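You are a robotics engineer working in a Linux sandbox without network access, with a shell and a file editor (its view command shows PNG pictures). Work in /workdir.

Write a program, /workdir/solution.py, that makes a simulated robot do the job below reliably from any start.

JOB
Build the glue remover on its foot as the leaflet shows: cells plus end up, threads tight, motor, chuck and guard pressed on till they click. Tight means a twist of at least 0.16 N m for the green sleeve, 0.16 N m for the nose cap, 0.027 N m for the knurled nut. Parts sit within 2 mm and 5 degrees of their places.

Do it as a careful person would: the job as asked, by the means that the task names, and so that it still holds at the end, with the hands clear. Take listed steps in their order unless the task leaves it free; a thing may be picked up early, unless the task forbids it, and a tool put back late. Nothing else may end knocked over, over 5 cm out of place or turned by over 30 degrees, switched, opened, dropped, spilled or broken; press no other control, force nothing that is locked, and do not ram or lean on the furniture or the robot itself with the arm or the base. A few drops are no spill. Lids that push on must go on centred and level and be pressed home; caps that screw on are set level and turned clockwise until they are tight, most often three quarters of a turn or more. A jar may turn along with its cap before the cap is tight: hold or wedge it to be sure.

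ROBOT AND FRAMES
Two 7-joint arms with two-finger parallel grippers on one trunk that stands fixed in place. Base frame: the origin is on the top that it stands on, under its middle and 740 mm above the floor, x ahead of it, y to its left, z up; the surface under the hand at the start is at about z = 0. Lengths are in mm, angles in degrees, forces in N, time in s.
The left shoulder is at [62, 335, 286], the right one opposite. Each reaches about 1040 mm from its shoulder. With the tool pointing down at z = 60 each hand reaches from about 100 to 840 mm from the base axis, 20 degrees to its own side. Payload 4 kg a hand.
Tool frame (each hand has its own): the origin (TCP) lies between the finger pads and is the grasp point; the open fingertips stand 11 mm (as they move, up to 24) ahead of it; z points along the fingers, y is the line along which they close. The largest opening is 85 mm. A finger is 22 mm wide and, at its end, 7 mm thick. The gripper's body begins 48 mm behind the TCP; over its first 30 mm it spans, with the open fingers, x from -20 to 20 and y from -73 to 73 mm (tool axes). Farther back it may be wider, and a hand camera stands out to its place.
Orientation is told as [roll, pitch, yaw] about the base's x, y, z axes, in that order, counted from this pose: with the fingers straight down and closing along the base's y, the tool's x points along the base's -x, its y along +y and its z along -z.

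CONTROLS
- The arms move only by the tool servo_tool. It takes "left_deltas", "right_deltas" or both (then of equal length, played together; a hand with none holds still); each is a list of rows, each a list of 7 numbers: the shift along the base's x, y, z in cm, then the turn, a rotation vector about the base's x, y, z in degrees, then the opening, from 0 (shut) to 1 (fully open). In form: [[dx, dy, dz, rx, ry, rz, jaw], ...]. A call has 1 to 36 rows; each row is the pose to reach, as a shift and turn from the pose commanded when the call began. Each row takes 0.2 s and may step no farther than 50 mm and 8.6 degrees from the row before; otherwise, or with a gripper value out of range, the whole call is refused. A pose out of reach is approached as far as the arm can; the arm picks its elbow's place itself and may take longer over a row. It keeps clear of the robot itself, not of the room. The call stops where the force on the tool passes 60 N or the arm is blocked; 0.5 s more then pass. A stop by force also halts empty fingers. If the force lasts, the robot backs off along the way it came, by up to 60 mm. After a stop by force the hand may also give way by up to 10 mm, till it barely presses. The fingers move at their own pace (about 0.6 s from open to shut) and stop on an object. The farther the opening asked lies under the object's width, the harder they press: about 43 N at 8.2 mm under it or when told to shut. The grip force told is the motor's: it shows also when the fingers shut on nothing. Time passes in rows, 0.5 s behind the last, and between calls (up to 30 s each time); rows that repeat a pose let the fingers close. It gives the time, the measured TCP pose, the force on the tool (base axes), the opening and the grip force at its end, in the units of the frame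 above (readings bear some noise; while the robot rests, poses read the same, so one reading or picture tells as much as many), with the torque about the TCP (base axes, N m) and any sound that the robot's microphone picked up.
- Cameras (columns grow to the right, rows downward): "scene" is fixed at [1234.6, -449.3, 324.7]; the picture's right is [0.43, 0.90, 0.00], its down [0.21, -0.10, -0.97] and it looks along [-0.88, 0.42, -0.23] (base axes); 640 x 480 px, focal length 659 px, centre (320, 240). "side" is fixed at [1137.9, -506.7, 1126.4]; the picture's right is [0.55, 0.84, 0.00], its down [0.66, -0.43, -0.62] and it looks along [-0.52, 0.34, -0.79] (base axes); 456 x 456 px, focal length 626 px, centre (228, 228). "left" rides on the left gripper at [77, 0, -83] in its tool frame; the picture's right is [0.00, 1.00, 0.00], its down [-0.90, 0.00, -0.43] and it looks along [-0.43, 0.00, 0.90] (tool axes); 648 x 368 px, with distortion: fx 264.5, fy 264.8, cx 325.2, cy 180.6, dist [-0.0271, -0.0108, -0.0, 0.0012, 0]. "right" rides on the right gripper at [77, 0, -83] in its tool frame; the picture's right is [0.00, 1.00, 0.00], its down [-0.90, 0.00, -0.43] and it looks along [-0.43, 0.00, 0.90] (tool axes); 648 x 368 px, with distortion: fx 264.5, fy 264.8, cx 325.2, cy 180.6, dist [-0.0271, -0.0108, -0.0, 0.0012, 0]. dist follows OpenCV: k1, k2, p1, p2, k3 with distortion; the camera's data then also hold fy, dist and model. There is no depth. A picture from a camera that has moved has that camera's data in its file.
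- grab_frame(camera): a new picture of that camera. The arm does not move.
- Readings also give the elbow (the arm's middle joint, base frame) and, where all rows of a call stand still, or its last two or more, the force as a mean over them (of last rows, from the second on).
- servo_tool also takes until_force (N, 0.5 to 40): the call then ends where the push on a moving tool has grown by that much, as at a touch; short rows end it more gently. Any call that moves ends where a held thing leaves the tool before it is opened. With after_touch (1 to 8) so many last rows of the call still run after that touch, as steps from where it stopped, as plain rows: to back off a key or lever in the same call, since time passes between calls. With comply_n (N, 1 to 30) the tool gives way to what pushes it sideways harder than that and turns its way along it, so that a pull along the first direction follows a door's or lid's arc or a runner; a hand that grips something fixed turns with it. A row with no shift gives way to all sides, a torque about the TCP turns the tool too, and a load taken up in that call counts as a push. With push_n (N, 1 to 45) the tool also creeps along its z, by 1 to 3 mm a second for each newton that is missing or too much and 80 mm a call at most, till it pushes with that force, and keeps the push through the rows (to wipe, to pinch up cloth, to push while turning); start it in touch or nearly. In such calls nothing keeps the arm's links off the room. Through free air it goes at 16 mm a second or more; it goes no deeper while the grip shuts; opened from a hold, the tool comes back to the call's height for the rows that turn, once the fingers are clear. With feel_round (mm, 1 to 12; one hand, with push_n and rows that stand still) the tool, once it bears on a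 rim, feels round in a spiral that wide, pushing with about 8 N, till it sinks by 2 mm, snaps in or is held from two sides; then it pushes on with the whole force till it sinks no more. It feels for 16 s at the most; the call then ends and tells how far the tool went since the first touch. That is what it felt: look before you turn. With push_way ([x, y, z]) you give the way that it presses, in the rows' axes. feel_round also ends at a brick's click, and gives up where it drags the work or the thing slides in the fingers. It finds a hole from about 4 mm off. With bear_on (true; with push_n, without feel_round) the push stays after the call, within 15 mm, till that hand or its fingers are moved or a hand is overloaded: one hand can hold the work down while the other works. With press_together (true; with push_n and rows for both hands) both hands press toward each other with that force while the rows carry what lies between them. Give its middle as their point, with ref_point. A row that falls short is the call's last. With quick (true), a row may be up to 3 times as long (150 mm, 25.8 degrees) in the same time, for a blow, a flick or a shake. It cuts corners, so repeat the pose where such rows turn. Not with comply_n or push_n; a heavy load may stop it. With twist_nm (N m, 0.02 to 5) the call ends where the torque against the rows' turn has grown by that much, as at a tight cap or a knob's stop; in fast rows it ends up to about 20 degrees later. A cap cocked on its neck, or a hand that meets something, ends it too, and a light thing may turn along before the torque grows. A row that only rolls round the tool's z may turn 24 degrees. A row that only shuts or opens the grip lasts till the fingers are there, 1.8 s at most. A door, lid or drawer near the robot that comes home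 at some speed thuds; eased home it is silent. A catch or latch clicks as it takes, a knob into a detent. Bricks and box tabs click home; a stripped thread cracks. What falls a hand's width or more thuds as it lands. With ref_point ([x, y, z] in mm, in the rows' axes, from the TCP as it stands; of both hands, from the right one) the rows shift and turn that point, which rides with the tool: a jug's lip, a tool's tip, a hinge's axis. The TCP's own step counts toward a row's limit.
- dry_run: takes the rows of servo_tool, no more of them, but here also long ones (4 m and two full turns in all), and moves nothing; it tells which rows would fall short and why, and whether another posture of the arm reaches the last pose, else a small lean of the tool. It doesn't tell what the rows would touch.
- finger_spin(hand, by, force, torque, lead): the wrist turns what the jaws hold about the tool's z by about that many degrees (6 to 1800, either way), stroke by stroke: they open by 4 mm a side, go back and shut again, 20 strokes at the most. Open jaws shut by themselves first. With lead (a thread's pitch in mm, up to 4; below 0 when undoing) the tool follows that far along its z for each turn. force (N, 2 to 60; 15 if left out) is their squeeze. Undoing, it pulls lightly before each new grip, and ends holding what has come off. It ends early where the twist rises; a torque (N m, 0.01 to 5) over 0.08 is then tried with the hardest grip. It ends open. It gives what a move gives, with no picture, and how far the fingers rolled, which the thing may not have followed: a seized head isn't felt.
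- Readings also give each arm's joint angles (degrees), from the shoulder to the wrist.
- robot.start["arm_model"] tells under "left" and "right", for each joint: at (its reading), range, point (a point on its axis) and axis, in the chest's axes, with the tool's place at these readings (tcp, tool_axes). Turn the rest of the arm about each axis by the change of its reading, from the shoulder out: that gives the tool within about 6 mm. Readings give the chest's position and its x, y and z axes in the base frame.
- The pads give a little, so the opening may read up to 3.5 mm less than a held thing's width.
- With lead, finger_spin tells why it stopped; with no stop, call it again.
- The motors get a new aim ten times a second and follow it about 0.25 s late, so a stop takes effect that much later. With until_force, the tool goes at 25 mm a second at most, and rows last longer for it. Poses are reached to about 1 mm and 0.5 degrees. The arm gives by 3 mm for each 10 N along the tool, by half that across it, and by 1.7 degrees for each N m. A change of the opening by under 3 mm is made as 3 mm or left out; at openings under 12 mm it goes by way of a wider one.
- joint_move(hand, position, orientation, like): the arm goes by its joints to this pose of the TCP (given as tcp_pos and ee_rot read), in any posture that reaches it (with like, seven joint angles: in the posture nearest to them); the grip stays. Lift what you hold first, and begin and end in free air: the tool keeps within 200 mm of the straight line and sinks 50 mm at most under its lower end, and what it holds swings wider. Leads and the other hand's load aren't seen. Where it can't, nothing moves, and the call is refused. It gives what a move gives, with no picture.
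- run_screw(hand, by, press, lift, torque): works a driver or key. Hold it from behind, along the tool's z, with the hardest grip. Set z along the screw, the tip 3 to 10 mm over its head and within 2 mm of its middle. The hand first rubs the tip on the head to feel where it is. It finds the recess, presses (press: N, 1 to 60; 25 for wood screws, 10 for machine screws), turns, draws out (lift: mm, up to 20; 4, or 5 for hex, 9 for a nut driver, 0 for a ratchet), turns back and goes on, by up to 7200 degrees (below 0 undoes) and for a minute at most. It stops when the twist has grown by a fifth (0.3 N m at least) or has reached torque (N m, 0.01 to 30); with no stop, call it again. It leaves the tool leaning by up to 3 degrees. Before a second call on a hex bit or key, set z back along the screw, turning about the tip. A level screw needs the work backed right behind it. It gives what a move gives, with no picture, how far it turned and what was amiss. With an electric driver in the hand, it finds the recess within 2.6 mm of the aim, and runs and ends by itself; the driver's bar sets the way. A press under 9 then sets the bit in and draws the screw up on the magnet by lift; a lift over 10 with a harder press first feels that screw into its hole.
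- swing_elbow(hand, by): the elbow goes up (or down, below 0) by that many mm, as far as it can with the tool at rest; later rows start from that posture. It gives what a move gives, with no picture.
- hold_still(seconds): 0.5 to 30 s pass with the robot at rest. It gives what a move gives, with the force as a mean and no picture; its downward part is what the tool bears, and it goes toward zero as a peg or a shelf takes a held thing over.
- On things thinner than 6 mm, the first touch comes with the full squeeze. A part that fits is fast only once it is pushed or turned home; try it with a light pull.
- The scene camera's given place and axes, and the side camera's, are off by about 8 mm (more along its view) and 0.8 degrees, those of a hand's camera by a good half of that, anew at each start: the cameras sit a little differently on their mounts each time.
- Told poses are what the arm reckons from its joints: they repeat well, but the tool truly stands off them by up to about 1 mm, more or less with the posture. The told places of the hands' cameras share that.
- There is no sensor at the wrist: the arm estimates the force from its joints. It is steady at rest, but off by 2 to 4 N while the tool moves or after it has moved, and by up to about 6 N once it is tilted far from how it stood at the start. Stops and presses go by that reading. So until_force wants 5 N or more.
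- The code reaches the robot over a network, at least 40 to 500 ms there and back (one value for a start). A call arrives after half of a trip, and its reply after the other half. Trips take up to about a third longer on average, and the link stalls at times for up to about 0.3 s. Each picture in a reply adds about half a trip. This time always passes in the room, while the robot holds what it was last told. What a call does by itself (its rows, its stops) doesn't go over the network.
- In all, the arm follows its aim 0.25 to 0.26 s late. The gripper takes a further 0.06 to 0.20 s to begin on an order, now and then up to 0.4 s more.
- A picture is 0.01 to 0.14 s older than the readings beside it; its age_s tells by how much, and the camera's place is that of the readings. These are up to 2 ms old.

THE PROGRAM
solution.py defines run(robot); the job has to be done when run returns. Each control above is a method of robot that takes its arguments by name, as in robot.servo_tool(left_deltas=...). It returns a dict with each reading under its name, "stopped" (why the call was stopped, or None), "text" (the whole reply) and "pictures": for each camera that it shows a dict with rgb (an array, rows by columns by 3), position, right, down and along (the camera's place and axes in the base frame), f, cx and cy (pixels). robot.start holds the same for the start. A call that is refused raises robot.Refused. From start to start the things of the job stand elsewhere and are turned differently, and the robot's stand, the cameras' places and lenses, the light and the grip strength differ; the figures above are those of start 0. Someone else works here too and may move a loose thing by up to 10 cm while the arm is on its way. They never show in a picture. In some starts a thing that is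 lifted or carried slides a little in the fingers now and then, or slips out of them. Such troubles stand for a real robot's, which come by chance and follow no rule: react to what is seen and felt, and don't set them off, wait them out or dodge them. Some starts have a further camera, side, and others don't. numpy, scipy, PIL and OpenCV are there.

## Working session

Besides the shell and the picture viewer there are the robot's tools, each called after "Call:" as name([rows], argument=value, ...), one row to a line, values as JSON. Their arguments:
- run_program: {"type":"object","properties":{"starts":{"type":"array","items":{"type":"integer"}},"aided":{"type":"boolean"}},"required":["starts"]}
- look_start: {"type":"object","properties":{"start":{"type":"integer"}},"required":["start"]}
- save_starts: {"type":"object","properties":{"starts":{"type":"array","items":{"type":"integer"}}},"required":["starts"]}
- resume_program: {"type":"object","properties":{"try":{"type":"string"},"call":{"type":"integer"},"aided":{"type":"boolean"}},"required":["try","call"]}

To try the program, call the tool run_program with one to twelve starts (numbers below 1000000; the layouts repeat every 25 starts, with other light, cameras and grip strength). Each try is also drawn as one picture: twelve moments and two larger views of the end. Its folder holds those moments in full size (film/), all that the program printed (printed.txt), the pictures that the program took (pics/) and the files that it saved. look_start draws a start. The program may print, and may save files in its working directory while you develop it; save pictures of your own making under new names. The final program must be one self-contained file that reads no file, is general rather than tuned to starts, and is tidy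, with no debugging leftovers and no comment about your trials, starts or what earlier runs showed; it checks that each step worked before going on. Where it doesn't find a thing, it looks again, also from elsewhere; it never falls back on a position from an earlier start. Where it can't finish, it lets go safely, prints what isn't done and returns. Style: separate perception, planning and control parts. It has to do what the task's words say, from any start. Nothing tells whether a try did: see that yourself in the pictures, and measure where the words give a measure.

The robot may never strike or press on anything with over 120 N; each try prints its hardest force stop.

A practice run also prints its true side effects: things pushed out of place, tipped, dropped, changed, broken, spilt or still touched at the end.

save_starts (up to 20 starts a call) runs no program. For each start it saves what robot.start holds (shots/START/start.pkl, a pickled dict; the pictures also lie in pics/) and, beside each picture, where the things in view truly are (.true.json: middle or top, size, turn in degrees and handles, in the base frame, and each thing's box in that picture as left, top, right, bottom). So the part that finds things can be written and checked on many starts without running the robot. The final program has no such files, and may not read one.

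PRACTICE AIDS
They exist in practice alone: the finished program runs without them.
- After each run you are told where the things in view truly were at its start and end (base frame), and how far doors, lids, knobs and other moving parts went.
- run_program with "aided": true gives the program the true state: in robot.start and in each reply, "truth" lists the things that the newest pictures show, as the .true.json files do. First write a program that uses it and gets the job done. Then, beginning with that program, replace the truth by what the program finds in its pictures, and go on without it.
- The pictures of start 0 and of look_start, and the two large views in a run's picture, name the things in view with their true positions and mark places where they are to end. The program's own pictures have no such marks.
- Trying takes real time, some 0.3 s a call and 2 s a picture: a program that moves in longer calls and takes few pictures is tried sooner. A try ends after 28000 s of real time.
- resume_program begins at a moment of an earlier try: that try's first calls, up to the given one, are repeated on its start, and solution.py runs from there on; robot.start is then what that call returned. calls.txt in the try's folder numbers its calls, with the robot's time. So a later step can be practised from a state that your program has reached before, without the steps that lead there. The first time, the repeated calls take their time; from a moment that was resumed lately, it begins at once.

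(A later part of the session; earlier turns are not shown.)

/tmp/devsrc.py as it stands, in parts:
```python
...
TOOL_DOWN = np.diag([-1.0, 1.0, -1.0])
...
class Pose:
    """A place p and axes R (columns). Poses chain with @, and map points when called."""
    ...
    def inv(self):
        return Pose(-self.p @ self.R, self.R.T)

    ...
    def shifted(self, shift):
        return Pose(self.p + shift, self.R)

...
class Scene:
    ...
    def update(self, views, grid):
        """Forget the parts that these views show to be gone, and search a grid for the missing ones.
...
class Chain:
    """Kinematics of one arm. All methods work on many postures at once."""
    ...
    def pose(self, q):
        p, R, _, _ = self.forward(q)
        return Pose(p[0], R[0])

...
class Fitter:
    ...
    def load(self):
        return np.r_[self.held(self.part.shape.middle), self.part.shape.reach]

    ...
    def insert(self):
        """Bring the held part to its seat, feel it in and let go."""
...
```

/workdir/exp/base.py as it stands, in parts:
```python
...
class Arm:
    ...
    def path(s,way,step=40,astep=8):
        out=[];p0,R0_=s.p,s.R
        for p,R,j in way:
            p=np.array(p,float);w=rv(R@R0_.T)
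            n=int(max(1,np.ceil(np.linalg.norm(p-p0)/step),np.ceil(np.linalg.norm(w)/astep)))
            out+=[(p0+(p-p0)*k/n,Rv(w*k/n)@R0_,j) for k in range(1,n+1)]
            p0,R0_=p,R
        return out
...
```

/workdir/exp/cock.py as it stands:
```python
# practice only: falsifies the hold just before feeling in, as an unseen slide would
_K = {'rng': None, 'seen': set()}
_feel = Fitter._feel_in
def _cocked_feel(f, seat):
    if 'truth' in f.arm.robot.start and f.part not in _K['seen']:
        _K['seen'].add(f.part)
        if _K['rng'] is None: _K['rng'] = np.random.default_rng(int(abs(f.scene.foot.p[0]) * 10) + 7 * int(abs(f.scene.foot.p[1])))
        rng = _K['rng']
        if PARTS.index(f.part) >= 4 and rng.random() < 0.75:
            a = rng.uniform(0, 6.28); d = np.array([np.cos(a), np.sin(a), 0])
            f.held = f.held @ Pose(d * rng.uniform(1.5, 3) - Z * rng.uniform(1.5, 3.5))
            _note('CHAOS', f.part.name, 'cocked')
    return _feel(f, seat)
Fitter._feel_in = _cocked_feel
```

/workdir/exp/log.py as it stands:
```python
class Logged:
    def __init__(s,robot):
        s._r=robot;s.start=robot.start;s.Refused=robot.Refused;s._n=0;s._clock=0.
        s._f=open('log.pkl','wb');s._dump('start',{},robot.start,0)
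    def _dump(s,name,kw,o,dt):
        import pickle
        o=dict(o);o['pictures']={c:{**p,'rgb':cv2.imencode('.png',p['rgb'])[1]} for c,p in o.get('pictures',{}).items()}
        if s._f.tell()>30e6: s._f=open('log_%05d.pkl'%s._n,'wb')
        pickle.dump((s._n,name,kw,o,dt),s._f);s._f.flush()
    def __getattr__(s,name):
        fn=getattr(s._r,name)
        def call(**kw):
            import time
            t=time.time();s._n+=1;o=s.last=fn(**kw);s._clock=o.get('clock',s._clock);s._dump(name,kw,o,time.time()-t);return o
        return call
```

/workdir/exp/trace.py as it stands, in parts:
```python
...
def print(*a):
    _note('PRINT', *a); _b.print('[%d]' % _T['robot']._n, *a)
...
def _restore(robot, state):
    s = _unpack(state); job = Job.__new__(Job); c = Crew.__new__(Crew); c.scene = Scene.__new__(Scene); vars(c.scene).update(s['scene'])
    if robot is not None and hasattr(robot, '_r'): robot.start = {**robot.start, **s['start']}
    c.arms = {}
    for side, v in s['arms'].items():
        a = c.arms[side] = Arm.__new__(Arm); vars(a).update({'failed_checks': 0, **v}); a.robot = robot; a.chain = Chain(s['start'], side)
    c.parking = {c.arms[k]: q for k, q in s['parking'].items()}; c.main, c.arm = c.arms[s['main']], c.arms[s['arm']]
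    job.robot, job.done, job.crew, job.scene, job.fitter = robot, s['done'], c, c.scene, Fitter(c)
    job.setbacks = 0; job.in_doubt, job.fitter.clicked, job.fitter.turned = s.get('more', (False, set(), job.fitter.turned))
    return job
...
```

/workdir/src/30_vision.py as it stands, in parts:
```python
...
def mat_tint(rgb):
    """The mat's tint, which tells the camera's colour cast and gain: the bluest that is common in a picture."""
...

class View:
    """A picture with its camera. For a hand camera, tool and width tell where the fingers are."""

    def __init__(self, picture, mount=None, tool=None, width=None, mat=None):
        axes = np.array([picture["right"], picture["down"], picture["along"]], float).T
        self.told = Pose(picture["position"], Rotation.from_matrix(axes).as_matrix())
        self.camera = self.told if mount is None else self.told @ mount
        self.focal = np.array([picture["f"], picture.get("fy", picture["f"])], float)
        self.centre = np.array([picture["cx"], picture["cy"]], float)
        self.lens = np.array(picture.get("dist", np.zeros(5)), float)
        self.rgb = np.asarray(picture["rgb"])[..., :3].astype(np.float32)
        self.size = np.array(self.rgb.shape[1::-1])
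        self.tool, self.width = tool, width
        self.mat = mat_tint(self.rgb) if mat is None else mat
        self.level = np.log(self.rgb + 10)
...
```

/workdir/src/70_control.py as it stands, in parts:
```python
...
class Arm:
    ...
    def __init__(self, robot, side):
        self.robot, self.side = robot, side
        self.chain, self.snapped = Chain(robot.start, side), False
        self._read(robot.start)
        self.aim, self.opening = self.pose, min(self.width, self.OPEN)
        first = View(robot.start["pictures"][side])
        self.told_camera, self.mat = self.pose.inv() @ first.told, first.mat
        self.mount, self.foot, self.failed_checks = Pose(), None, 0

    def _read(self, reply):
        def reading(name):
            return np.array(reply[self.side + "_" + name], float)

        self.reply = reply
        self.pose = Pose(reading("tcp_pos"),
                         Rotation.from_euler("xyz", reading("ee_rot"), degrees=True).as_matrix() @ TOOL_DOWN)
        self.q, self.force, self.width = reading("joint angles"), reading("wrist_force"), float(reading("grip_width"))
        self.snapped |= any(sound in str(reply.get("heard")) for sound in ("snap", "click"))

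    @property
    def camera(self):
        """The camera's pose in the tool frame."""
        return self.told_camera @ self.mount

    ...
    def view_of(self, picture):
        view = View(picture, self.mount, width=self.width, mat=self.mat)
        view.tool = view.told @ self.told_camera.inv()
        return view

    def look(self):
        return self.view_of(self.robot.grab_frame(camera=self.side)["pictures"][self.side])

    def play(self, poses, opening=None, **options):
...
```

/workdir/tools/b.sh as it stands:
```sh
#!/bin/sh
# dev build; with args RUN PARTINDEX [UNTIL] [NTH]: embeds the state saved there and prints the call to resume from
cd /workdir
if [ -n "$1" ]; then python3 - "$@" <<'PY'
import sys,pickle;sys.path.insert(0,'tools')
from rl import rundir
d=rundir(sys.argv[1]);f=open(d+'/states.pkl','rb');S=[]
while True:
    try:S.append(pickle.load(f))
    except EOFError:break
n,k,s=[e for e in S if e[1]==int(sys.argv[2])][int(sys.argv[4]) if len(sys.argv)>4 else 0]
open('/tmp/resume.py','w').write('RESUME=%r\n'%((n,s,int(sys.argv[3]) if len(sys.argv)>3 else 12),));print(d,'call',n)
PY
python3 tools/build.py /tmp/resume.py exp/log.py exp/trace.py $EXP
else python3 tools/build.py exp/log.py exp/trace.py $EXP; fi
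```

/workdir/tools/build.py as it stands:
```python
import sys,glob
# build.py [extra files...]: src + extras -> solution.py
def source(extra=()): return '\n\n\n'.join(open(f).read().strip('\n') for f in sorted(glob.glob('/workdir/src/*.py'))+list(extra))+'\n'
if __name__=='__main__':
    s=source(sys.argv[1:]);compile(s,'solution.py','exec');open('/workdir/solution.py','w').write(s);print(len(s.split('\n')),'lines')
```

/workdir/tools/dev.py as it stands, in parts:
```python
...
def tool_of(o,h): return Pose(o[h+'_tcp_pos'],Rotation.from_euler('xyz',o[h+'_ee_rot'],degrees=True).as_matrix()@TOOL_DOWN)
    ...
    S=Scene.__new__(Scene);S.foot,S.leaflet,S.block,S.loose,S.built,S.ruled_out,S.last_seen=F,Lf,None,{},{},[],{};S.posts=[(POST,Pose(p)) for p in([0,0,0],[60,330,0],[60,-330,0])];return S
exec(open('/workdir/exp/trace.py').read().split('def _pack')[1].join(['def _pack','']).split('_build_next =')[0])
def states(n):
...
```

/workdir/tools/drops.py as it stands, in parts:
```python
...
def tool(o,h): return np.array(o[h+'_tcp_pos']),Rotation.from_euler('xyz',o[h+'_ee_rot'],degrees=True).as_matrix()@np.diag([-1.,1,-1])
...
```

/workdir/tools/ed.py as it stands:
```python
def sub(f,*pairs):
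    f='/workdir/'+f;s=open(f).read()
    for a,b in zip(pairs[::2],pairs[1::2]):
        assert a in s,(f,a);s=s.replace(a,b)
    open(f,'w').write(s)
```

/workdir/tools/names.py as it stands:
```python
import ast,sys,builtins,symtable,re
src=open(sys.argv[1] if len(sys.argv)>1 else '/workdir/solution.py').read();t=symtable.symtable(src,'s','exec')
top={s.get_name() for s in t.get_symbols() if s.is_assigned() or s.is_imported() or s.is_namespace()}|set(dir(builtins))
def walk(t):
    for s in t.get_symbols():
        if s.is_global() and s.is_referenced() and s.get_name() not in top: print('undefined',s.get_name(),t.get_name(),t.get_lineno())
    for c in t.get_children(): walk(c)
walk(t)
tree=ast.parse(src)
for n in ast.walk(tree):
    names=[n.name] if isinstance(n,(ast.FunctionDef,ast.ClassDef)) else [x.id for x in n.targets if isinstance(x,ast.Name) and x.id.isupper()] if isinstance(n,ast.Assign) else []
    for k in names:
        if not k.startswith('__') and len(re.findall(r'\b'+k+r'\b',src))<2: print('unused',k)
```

```bash
cd /workdir && cat tools/gripstat.py tools/feelstat.py; grep -n "told_camera\|\.told\b\|view\.tool\|chain\.pose\|\.reply" src/*.py tools/dev.py exp/chaos.py exp/cock.py exp/log.py; cat tools/rl.py; ls /tmp/*.py | tail -30
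```

```text
exec(open('/workdir/tools/dev.py').read())
import re
from collections import defaultdict
out=defaultdict(list)
for d in sorted(sum((glob.glob('runs/%03d_*'%int(a)) for a in sys.argv[2:]),[])):
    n=d[5:8]+'_'+d.split('start')[-1];E={e[0]:e for e in load(n,False)};lines=open(d+'/trace.txt').read().split('\n');cur=None
    for i,l in enumerate(lines):
        if m:=re.search(r'> take\(.*?, Carry\(\S+ (\w+)',l): side=m[1];cur=None
        if m:=re.search(r'fit_gripped\(([a-z ]+), \(([^)]*)\)/ax(\[[^]]*\]).*-> \(([^)]*)\)/ax(\[[^]]*\])',l):
            k=int(l.split()[0]);T=tool_of(E[k-1][3],side);P=NAMED[m[1]];p,ax,h,hax=(np.array(eval(m[j])) for j in (2,3,4,5))
            A=level_axes(T);corr=(T(h+hax*P.height/2)-(p+ax*P.height/2))@A
            cur=dict(n=n,k=k,part=P,corr=corr,h=h,lying=abs(ax[2])<.7,T=T,A=A,slid=False)
        if cur and (m:=re.search(r'fit_held\(.*-> \(([^)]*)\)',l)): cur['slid']|=norm(np.array(eval(m[1]))-cur['h'])>.1
        if cur and 'cocked' in l: cur['slid']=True
        if cur and '< _feel_in -> True' in l: cur['rel']=tool_of(E[int(l.split()[0])][3],side)
        if cur and (m:=re.search(r'= misplacement.*-> (\[[^]]*\])',l)) and 'rel' not in cur: cur['err']=np.array(eval(m[1]))
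        if cur and 'rel' in cur and (m:=re.search(r'measure\(.*-> \(\S+ \(([^)]*)\)',l)): cur['seen']=np.array(eval(m[1]))
        if cur and 'seen' in cur and '< sits -> True' in l:
            if not cur['slid']:
                miss=cur['seen']+cur['err']-cur['rel'](cur['h']);miss[2]=0
                out[cur['part'].name,bool(cur['lying'])].append((n,cur['corr'],miss@cur['rel'].R@cur['T'].R.T@cur['A']))
            cur=None
np.set_printoptions(precision=2,suppress=True)
for key,R in out.items():
    c=np.array([r[1] for r in R]);m=np.array([r[2] for r in R])
    print('%-28s n %2d corr mean %s sd %s max %.1f| miss x mean %.2f sd %.2f; without corr mean %.2f sd %.2f; y sd %.2f'%(key,len(R),c.mean(0),c.std(0),np.abs(c[:,0]).max(),m[:,0].mean(),m[:,0].std(),(m+c)[:,0].mean(),(m+c)[:,0].std(),m[:,1].std()))
    if sys.argv[1] in key[0]:
        for r in R: print('   ',*r)
exec(open('/workdir/tools/dev.py').read())
import re
from collections import defaultdict
out=defaultdict(list)
for d in sorted(sum((glob.glob('runs/%03d_*'%int(a)) for a in sys.argv[2:]),[])):
    n=d[5:8]+'_'+d.split('start')[-1];E={e[0]:e for e in load(n,False)};lines=open(d+'/trace.txt').read().split('\n');chuck=None
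    for i,l in enumerate(lines):
        if m:=re.search(r'fit_held\(([a-z ]+),.*-> \(([^)]*)\)',l): part,held=m[1],np.array(eval(m[2]))
        if m:=re.search(r'> take\(.*?, Carry\(\S+ (\w+)',l): side=m[1]
        if m:=re.search(r'measure\(brass chuck.*-> \(\S+ \(([^)]*)\)/ax(\[[^]]*\])',l): chuck=np.array(eval(m[1]))+24*np.array(eval(m[2]))
        if m:=re.search(r'= misplacement.*-> (\[[^]]*\])',l): err=np.array(eval(m[1]))
        if m:=re.search(r'> _feel_in\(\(([^)]*)\)',l): seat=np.array(eval(m[1]));k0=int(l.split()[0]);cocked=any('cocked' in x for x in lines[i-2:i+2])
        if '< _feel_in' in l and not cocked:
            k=int(l.split()[0]);P=NAMED[part]
            at=lambda j:tool_of(E[j][3],side)(held)-seat+Z*P.heights.lodged
            pushes=[j for j in range(k0+1,k+1) if 'push_n' in E[j][2]];sp=[j for j in pushes if 'feel_round' in E[j][2]]
            out[part].append((n,'True' in l,len(sp),at(pushes[0]-1),at(pushes[0]),at(pushes[-1]),(chuck+err-seat)[:2] if chuck is not None else None,side))
np.set_printoptions(precision=1,suppress=True)
for part,R in out.items():
    first=np.array([r[3][:2] for r in R]);pushed=np.array([r[4][:2] for r in R]);ok=np.array([r[5][:2] for r in R if r[1] and r[2]]).reshape(-1,2)
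    print('%-15s n %d fails %d spiral %d | at touch mean %s sd %s | pushed %s | after spiral %s sd %s'%(part,len(R),sum(not r[1] for r in R),sum(r[2]>0 for r in R),first.mean(0),first.std(0),pushed.mean(0),ok.mean(0) if len(ok) else '',ok.std(0) if len(ok) else ''))
    if sys.argv[1] in part:
        for r in R: print('   ',*r)
src/30_vision.py:42:        self.told = Pose(picture["position"], Rotation.from_matrix(axes).as_matrix())
src/30_vision.py:43:        self.camera = self.told if mount is None else self.told @ mount
src/35_search.py:143:        return np.concatenate([view.project(place(SCREWS[index]), view.told @ mount) - pixel
src/35_search.py:243:    closing = view.tool.R[:, 1]
src/35_search.py:247:    pose = pose.shifted(-closing * view.tool.local(pose(Z * part.height / 2))[1])
src/35_search.py:249:    return view.tool.inv() @ refine([view], part.shape, pose, freedom, level_axes(view.tool), others, (4, 3, 2, 1.5, 1.5))
src/35_search.py:254:    shape, axes, expected = part.shape, view.tool.R[:, [2, 0, 1]], view.tool @ held
src/35_search.py:263:    return view.tool.inv() @ best
src/70_control.py:26:        self.told_camera, self.mat = self.pose.inv() @ first.told, first.mat
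src/70_control.py:33:        self.reply = reply
src/70_control.py:42:        return self.told_camera @ self.mount
src/70_control.py:45:        return word in self.reply["text"]
src/70_control.py:49:        view.tool = view.told @ self.told_camera.inv()
src/70_control.py:63:            stopped = self.reply["stopped"] or ("out of reach" if self.said("out of reach") else None)
src/70_control.py:109:        return float(self.reply.get("fingers rolled", 0.0)), "torque asked" in str(self.reply["stopped"])
src/70_control.py:112:        pose = self.chain.pose(q)
src/70_control.py:115:        self.aim = self.pose if self.reply["stopped"] else pose
src/70_control.py:116:        if self.reply["stopped"]:
src/70_control.py:117:            raise Setback("the %s arm was stopped on its way: %s" % (self.side, self.reply["stopped"]))
src/80_looking.py:156:                view.camera = view.told @ arm.mount
src/85_handling.py:51:        pose = refine([view], part.shape, pose, freedom, level_axes(view.tool), others)
src/85_handling.py:79:        arm.move(arm.aim.shifted(Z * (arm.chain.pose(carry.above).p - arm.aim.p)[2]), step=12)
src/85_handling.py:122:            error = scene.misplacement(view, others=[(part.shape, view.tool @ self.held)])
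tools/dev.py:43:    mat={h:mat_tint(s['pictures'][h]['rgb']) for h in last};cam={h:tool_of(s,h).inv()@View(s['pictures'][h]).told for h in last}
tools/dev.py:48:                v=View(o['pictures'][h],mounts.get(h),None,last[h][h+'_grip_width'],mat[h]);v.tool=v.told@cam[h].inv();v.call=k;v.truth=o.get('truth');v.side=h;V.append(v)
tools/dev.py:69:            if v.side==h: v.camera=v.told@Pose(*m[h][:2]);r,q=settle([v],FOOT,F,[4,4,4,1,1,1]);S+=[(v,*e) for e in screw_pixels(v,q)]
import pickle,cv2,glob,numpy as np
np.set_printoptions(precision=2,suppress=True,linewidth=170)
def rundir(n):
    a,*b=str(n).split('_');return sorted(glob.glob(f'/workdir/runs/{int(a):03d}_'+(f'start{b[0]}' if b else '*')))[0]
def load(n,pics=True):
    out=[]
    for name in sorted(glob.glob(rundir(n)+'/log*.pkl')):
        f=open(name,'rb')
        while True:
            try: e=pickle.load(f)
            except Exception: break
            if pics:
                for p in e[3].get('pictures',{}).values(): p['rgb']=cv2.imdecode(p['rgb'],1)
            out.append(e)
    return out
/tmp/devsrc.py
/tmp/e.py
/tmp/e1.py
/tmp/e2.py
/tmp/e3.py
/tmp/f1.py
/tmp/i1.py
/tmp/i2.py
/tmp/m.py
/tmp/p1.py
/tmp/p2.py
/tmp/p3.py
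/tmp/r1.py
/tmp/resume.py
/tmp/s1.py
/tmp/s2.py
/tmp/t.py
/tmp/t1.py
/tmp/t10.py
/tmp/t10b.py
/tmp/t11.py
/tmp/t12.py
/tmp/t2.py
/tmp/t3.py
/tmp/t4.py
/tmp/t5.py
/tmp/t6.py
/tmp/t7.py
/tmp/t8.py
/tmp/t9.py
```

```bash
cd /workdir && cp -r src keep/src_run58 && cat > /tmp/e.py <<'EOF'
import sys; sys.path.insert(0,'/workdir/tools')
from ed import sub
sub('src/30_vision.py',
'''class View:
    """A picture with its camera. For a hand camera, tool and width tell where the fingers are."""

    def __init__(self, picture, mount=None, tool=None, width=None, mat=None):
        axes = np.array([picture["right"], picture["down"], picture["along"]], float).T
        self.told = Pose(picture["position"], Rotation.from_matrix(axes).as_matrix())
''',
'''def told_pose(picture):
    axes = np.array([picture["right"], picture["down"], picture["along"]], float).T
    return Pose(picture["position"], Rotation.from_matrix(axes).as_matrix())


def match_frames(pairs):
    """From pairs of told poses of a tool and its camera: the camera's pose in the tool frame, and the
    level shift that brings the tool's readings into line with the camera's."""
    R = Rotation.from_matrix([tool.R.T @ camera.R for tool, camera in pairs]).mean().as_matrix()
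    rows = np.vstack([np.c_[tool.R, X, Y] for tool, _ in pairs] + [0.5 * np.eye(5)[3:]])
    gaps = np.concatenate([camera.p - tool.p for tool, camera in pairs] + [np.zeros(2)])
    solution = np.linalg.lstsq(rows, gaps, rcond=None)[0]
    return Pose(solution[:3], R), np.r_[solution[3:], 0]


class View:
    """A picture with its camera. For a hand camera, tool and width tell where the fingers are."""

    def __init__(self, picture, mount=None, tool=None, width=None, mat=None):
        self.told = told_pose(picture)
''')
sub('src/70_control.py',
'''        self.chain, self.snapped = Chain(robot.start, side), False
        self._read(robot.start)
        self.aim, self.opening = self.pose, min(self.width, self.OPEN)
        first = View(robot.start["pictures"][side])
        self.told_camera, self.mat = self.pose.inv() @ first.told, first.mat
        self.mount, self.foot, self.failed_checks = Pose(), None, 0

    def _read(self, reply):
        def reading(name):
            return np.array(reply[self.side + "_" + name], float)

        self.reply = reply
        self.pose = Pose(reading("tcp_pos"),
                         Rotation.from_euler("xyz", reading("ee_rot"), degrees=True).as_matrix() @ TOOL_DOWN)
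        self.q, self.force, self.width = reading("joint angles"), reading("wrist_force"), float(reading("grip_width"))
        self.snapped |= any(sound in str(reply.get("heard")) for sound in ("snap", "click"))
''',
'''        self.chain, self.snapped, self.pairs, self.drift = Chain(robot.start, side), False, [], np.zeros(3)
        self._read(robot.start)
        self.aim, self.opening = self.pose, min(self.width, self.OPEN)
        self._match(robot.start)
        self.mount, self.foot, self.failed_checks = Pose(), None, 0
        self.mat = mat_tint(robot.start["pictures"][side]["rgb"])

    def _reading(self, reply, name):
        return np.array(reply[self.side + "_" + name], float)

    def _told_tool(self, reply):
        R = Rotation.from_euler("xyz", self._reading(reply, "ee_rot"), degrees=True).as_matrix()
        return Pose(self._reading(reply, "tcp_pos"), R @ TOOL_DOWN)

    def _read(self, reply):
        self.reply, self.pose = reply, self._told_tool(reply).shifted(self.drift)
        self.q, self.force = self._reading(reply, "joint angles"), self._reading(reply, "wrist_force")
        self.width = float(self._reading(reply, "grip_width"))
        self.snapped |= any(sound in str(reply.get("heard")) for sound in ("snap", "click"))

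    def _match(self, reply):
        """Learn from a reply with a picture how the told poses of the tool and of its camera go together."""
        self.pairs.append((self._told_tool(reply), told_pose(reply["pictures"][self.side])))
        self.told_camera, drift = match_frames(self.pairs)
        self.pose, self.aim = self.pose.shifted(drift - self.drift), self.aim.shifted(drift - self.drift)
        self.drift = drift
''',
'''        return self.view_of(self.robot.grab_frame(camera=self.side)["pictures"][self.side])
''',
'''        reply = self.robot.grab_frame(camera=self.side)
        self._match(reply)
        return self.view_of(reply["pictures"][self.side])
''',
'''        self.aim = self.pose if self.reply["stopped"] else pose
''',
'''        self.aim = self.pose if self.reply["stopped"] else pose.shifted(self.drift)
''')
sub('exp/trace.py', "vars(a).update({'failed_checks': 0, **v})", "vars(a).update({'failed_checks': 0, 'pairs': [], 'drift': np.zeros(3), **v})")
EOF
python3 /tmp/e.py && tools/b.sh && python3 tools/names.py; cat tools/dev.py | head -60
```

```text
2974 lines
undefined RESUMES run 2959
undefined experiment lambda 2969
import sys,time;sys.path.insert(0,'/workdir/tools')
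from rl import *
import build
open('/tmp/devsrc.py','w').write(build.source())
exec(compile(build.source(),'/tmp/devsrc.py','exec'))
M0=Pose([0.52,5.79,4.9],turn([-0.21,0.13,-0.13]))
def tool_of(o,h): return Pose(o[h+'_tcp_pos'],Rotation.from_euler('xyz',o[h+'_ee_rot'],degrees=True).as_matrix()@TOOL_DOWN)
def views_of(n,h='right',mount=M0):
    V=[];last=None
    for k,name,kw,o,dt in load(n):
        if h+'_tcp_pos' in o: last=o
        if k and h in o['pictures']:
            v=View(o['pictures'][h],mount,tool_of(last,h),last[h+'_grip_width']);v.call=k;v.truth=o.get('truth');V.append(v)
    return V
def draw(v,items,centre=None,half=None,px=380,gam=.75,label='',others=()):
    if centre is None: centre=items[0][1](items[0][0].middle)
    half=half or items[0][0].reach*1.25
    c=v.project(np.array(centre,float));s=px/2/(half*v.scale(centre))
    A=np.array([[s,0,px/2-s*c[0]],[0,s,px/2-s*c[1]]])
    im=cv2.warpAffine(v.rgb,A,(px,px),flags=cv2.INTER_CUBIC);im=(255*(im.clip(0,255)/255)**gam).astype(np.uint8)[...,::-1].copy()
    for sh,po in items:
        _,u,n,w=outline_in(v,sh,po,others)
        for a in u@A[:,:2].T+A[:,2]: cv2.circle(im,(int(a[0]*16),int(a[1]*16)),14,(0,0,255),-1,cv2.LINE_AA,4)
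    cv2.putText(im,label,(3,14),0,.45,(0,255,255),1);return im
def save(ims,cols,f='/workdir/v/a.png'):
    ims=list(ims)
    while len(ims)%cols: ims.append(ims[0]*0)
    cv2.imwrite(f,np.vstack([np.hstack(ims[i:i+cols]) for i in range(0,len(ims),cols)]))
def lie(shape,c,yaw):
    R=turn(Z*yaw)@turn(Y*90);return Pose(np.array(c,float)-R@shape.middle,R)
SH={'purple cell':'CELL','contact bridge':'BRIDGE','round board':'BOARD','motor cup':'CUP','steel rod':'ROD','silver motor':'MOTOR','green sleeve':'SLEEVE','nose cap':'CAP','brass chuck':'CHUCK','knurled nut':'NUT','rod guard':'GUARD','parts block':'BLOCK'}
def true_pose(t):
    s=globals()[SH[t['name']]]
    if t['tilt']>45: return s,lie(s,t['centre'],t['yaw']-(90 if t['name']=='rod guard' else 0))
    return s,upright([*t['centre'][:2],t['foot_top_z'][0]],t['yaw'])
def start_of(i):
    import pickle;return pickle.load(open(f'/workdir/shots/{i}/start.pkl','rb'))
def start_views(s):
    return {c:View(p,None,*((tool_of(s,c),85.) if c in('left','right') else ())) for c,p in s['pictures'].items()}
def all_views(n,mounts={}):
    """hand views of a run, with .call .truth .side"""
    L=load(n);s=L[0][3];V=[];last={h:s for h in('left','right')}
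    mat={h:mat_tint(s['pictures'][h]['rgb']) for h in last};cam={h:tool_of(s,h).inv()@View(s['pictures'][h]).told for h in last}
    for k,name,kw,o,dt in L[1:]:
        for h in last:
            if h+'_tcp_pos' in o: last[h]=o
            if h in o['pictures']:
                v=View(o['pictures'][h],mounts.get(h),None,last[h][h+'_grip_width'],mat[h]);v.tool=v.told@cam[h].inv();v.call=k;v.truth=o.get('truth');v.side=h;V.append(v)
    return V
def data(n):
    import pickle
    tags,m,leaf=pickle.load(open(rundir(n)+'/meta.pkl','rb'));tags=dict(tags);V=all_views(n,{h:Pose(*m[h][:2]) for h in m})
    for v in V: v.tag=tags.get(v.call,'cal')
    return V,Pose(*next(m[h][2] for h in m if m[h][2])),Pose(*leaf)
DATA=['29_3','29_17']+['30_%d'%i for i in(0,2,5,6,7,9,12,13,15,18,20)]
NM=dict(zip(['purple cell','purple cell','contact bridge','round board','motor cup','silver motor','green sleeve','nose cap','brass chuck','steel rod','knurled nut','rod guard'],PARTS))
def tpose(t):
    if t['name']=='parts block': return BLOCK,upright([*t['centre'][:2],0],t['yaw'])
    p=NM[t['name']];side=45<t['tilt']<135;z=t['centre'][2]-p.radius if side else t['foot_top_z'][0]
    z=0 if z<2 else PLATE_TOP if 12<z<15 else z
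```

```bash
cd /workdir && cat > /tmp/t.py <<'EOF'
exec(open('/workdir/tools/dev.py').read())
for n in ['55_%d'%i for i in (124,125,127,130,133,135)]:
    L=load(n,False)
    for h in ('left','right'):
        P=[(tool_of(o,h),told_pose(o['pictures'][h])) for k,name,kw,o,dt in L if h in o.get('pictures',{}) and h+'_tcp_pos' in o]
        if len(P)<10: continue
        full=match_frames(P)
        def err(cam,d): return np.array([ (c@cam.inv()).p-(t.p+d) for t,c in P])
        old=P[0][0].inv()@P[0][1]
        print(n,h,len(P),'t',full[0].p,'c',full[1],'old rms',err(old,0*Z).std(0),'mean',err(old,0*Z).mean(0),'| new mean',err(*full).mean(0),'sd',err(*full).std(0),'| 7 pics',match_frames(P[:7])[0].p-full[0].p)
print([k for k in L[5][3]], [e[1] for e in L[:8]])
g=[e for e in L if e[1]=='grab_frame'][3][3];print(list(g))
EOF
python3 /tmp/t.py
```

```text
['stopped', 'text', 'taken', 'pictures'] ['start', 'joint_move', 'joint_move', 'grab_frame', 'joint_move', 'grab_frame', 'joint_move', 'grab_frame']
['stopped', 'text', 'taken', 'pictures']
```

```bash
cd /workdir && cat > /tmp/e.py <<'EOF'
import sys; sys.path.insert(0,'/workdir/tools')
from ed import sub
sub('src/70_control.py',
'''        self._match(robot.start)
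''','''        self._match(robot.start["pictures"][side])
''',
'''    def _reading(self, reply, name):
        return np.array(reply[self.side + "_" + name], float)

    def _told_tool(self, reply):
        R = Rotation.from_euler("xyz", self._reading(reply, "ee_rot"), degrees=True).as_matrix()
        return Pose(self._reading(reply, "tcp_pos"), R @ TOOL_DOWN)

    def _read(self, reply):
        self.reply, self.pose = reply, self._told_tool(reply).shifted(self.drift)
        self.q, self.force = self._reading(reply, "joint angles"), self._reading(reply, "wrist_force")
        self.width = float(self._reading(reply, "grip_width"))
        self.snapped |= any(sound in str(reply.get("heard")) for sound in ("snap", "click"))

    def _match(self, reply):
        """Learn from a reply with a picture how the told poses of the tool and of its camera go together."""
        self.pairs.append((self._told_tool(reply), told_pose(reply["pictures"][self.side])))
''','''    def _read(self, reply):
        def reading(name):
            return np.array(reply[self.side + "_" + name], float)

        self.reply = reply
        self.pose = Pose(reading("tcp_pos") + self.drift,
                         Rotation.from_euler("xyz", reading("ee_rot"), degrees=True).as_matrix() @ TOOL_DOWN)
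        self.q, self.force, self.width = reading("joint angles"), reading("wrist_force"), float(reading("grip_width"))
        self.snapped |= any(sound in str(reply.get("heard")) for sound in ("snap", "click"))

    def _match(self, picture):
        """Learn from one more picture how the told poses of the tool and of its camera go together."""
        self.pairs.append((self.pose.shifted(-self.drift), told_pose(picture)))
''',
'''        reply = self.robot.grab_frame(camera=self.side)
        self._match(reply)
        return self.view_of(reply["pictures"][self.side])
''','''        picture = self.robot.grab_frame(camera=self.side)["pictures"][self.side]
        self._match(picture)
        return self.view_of(picture)
''')
EOF
python3 /tmp/e.py && tools/b.sh && python3 tools/names.py
cat > /tmp/t.py <<'EOF'
exec(open('/workdir/tools/dev.py').read())
for n in ['55_%d'%i for i in (124,125,127,130,133,135)]:
    L=load(n,False)
    for h in ('left','right'):
        P=[];last=None
        for k,name,kw,o,dt in L:
            if h+'_tcp_pos' in o: last=o
            if h in o.get('pictures',{}) and name in('start','grab_frame'): P.append((tool_of(last,h),told_pose(o['pictures'][h])))
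        if len(P)<10: continue
        full=match_frames(P)
        def err(cam,d): return np.array([ (c@cam.inv()).p-(t.p+d) for t,c in P])
        old=P[0][0].inv()@P[0][1]
        print(n,h,len(P),'t',full[0].p,'c',full[1],'old sd',err(old,0*Z).std(0),'max',np.abs(err(old,0*Z)).max(0),'| new mean',err(*full).mean(0),'sd',err(*full).std(0),'max',np.abs(err(*full)).max(0),'| 7 pics',match_frames(P[:7])[0].p-full[0].p)
EOF
python3 /tmp/t.py
```

```text
2971 lines
undefined RESUMES run 2956
undefined experiment lambda 2966
55_124 left 108 t [ 76.74   0.06 -83.41] c [ 0.13 -0.12  0.  ] old sd [0.41 0.37 0.29] max [1.51 1.29 1.08] | new mean [-0.04 -0.01  0.02] sd [0.35 0.28 0.29] max [1.22 0.87 1.01] | 7 pics [-0.09 -0.23 -0.23]
55_124 right 543 t [ 75.45  -0.03 -80.12] c [-0.44  0.05  0.  ] old sd [0.38 0.41 0.33] max [1.75 1.34 1.27] | new mean [-0.01 -0.01  0.  ] sd [0.25 0.24 0.28] max [1.07 1.14 1.08] | 7 pics [ 0.03 -0.21 -0.13]
55_125 right 139 t [ 76.83  -0.02 -83.04] c [-0.54 -0.19  0.  ] old sd [0.5 0.5 0.3] max [1.64 1.18 0.98] | new mean [ 0.03 -0.01  0.  ] sd [0.23 0.22 0.25] max [0.68 0.61 1.08] | 7 pics [ 0.07 -0.13  0.19]
55_127 right 132 t [ 76.83  -0.04 -83.05] c [0.6  0.22 0.  ] old sd [0.4  0.36 0.26] max [1.37 0.97 0.88] | new mean [ 0.04 -0.08 -0.01] sd [0.19 0.22 0.24] max [0.8  0.79 0.73] | 7 pics [-0.02  0.07  0.17]
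55_130 right 131 t [ 76.86  -0.01 -83.  ] c [ 0.28 -0.53  0.  ] old sd [0.43 0.44 0.26] max [1.33 1.4  0.91] | new mean [ 0.    0.14 -0.  ] sd [0.18 0.21 0.21] max [0.52 0.88 0.64] | 7 pics [0.06 0.01 0.04]
55_133 right 180 t [ 76.87  -0.   -83.02] c [0.43 0.12 0.  ] old sd [0.42 0.37 0.3 ] max [1.56 1.16 1.2 ] | new mean [ 0.06  0.06 -0.01] sd [0.17 0.19 0.26] max [0.57 0.73 1.16] | 7 pics [-0.08 -0.11  0.03]
55_135 right 164 t [ 76.88  -0.   -82.98] c [0.55 0.31 0.  ] old sd [0.52 0.47 0.36] max [1.96 1.33 1.44] | new mean [ 0.07 -0.02  0.  ] sd [0.26 0.22 0.28] max [1.02 0.58 1.31] | 7 pics [-0.08 -0.06  0.02]
```

```bash
cd /workdir && tools/b.sh
```

```text
2971 lines
```

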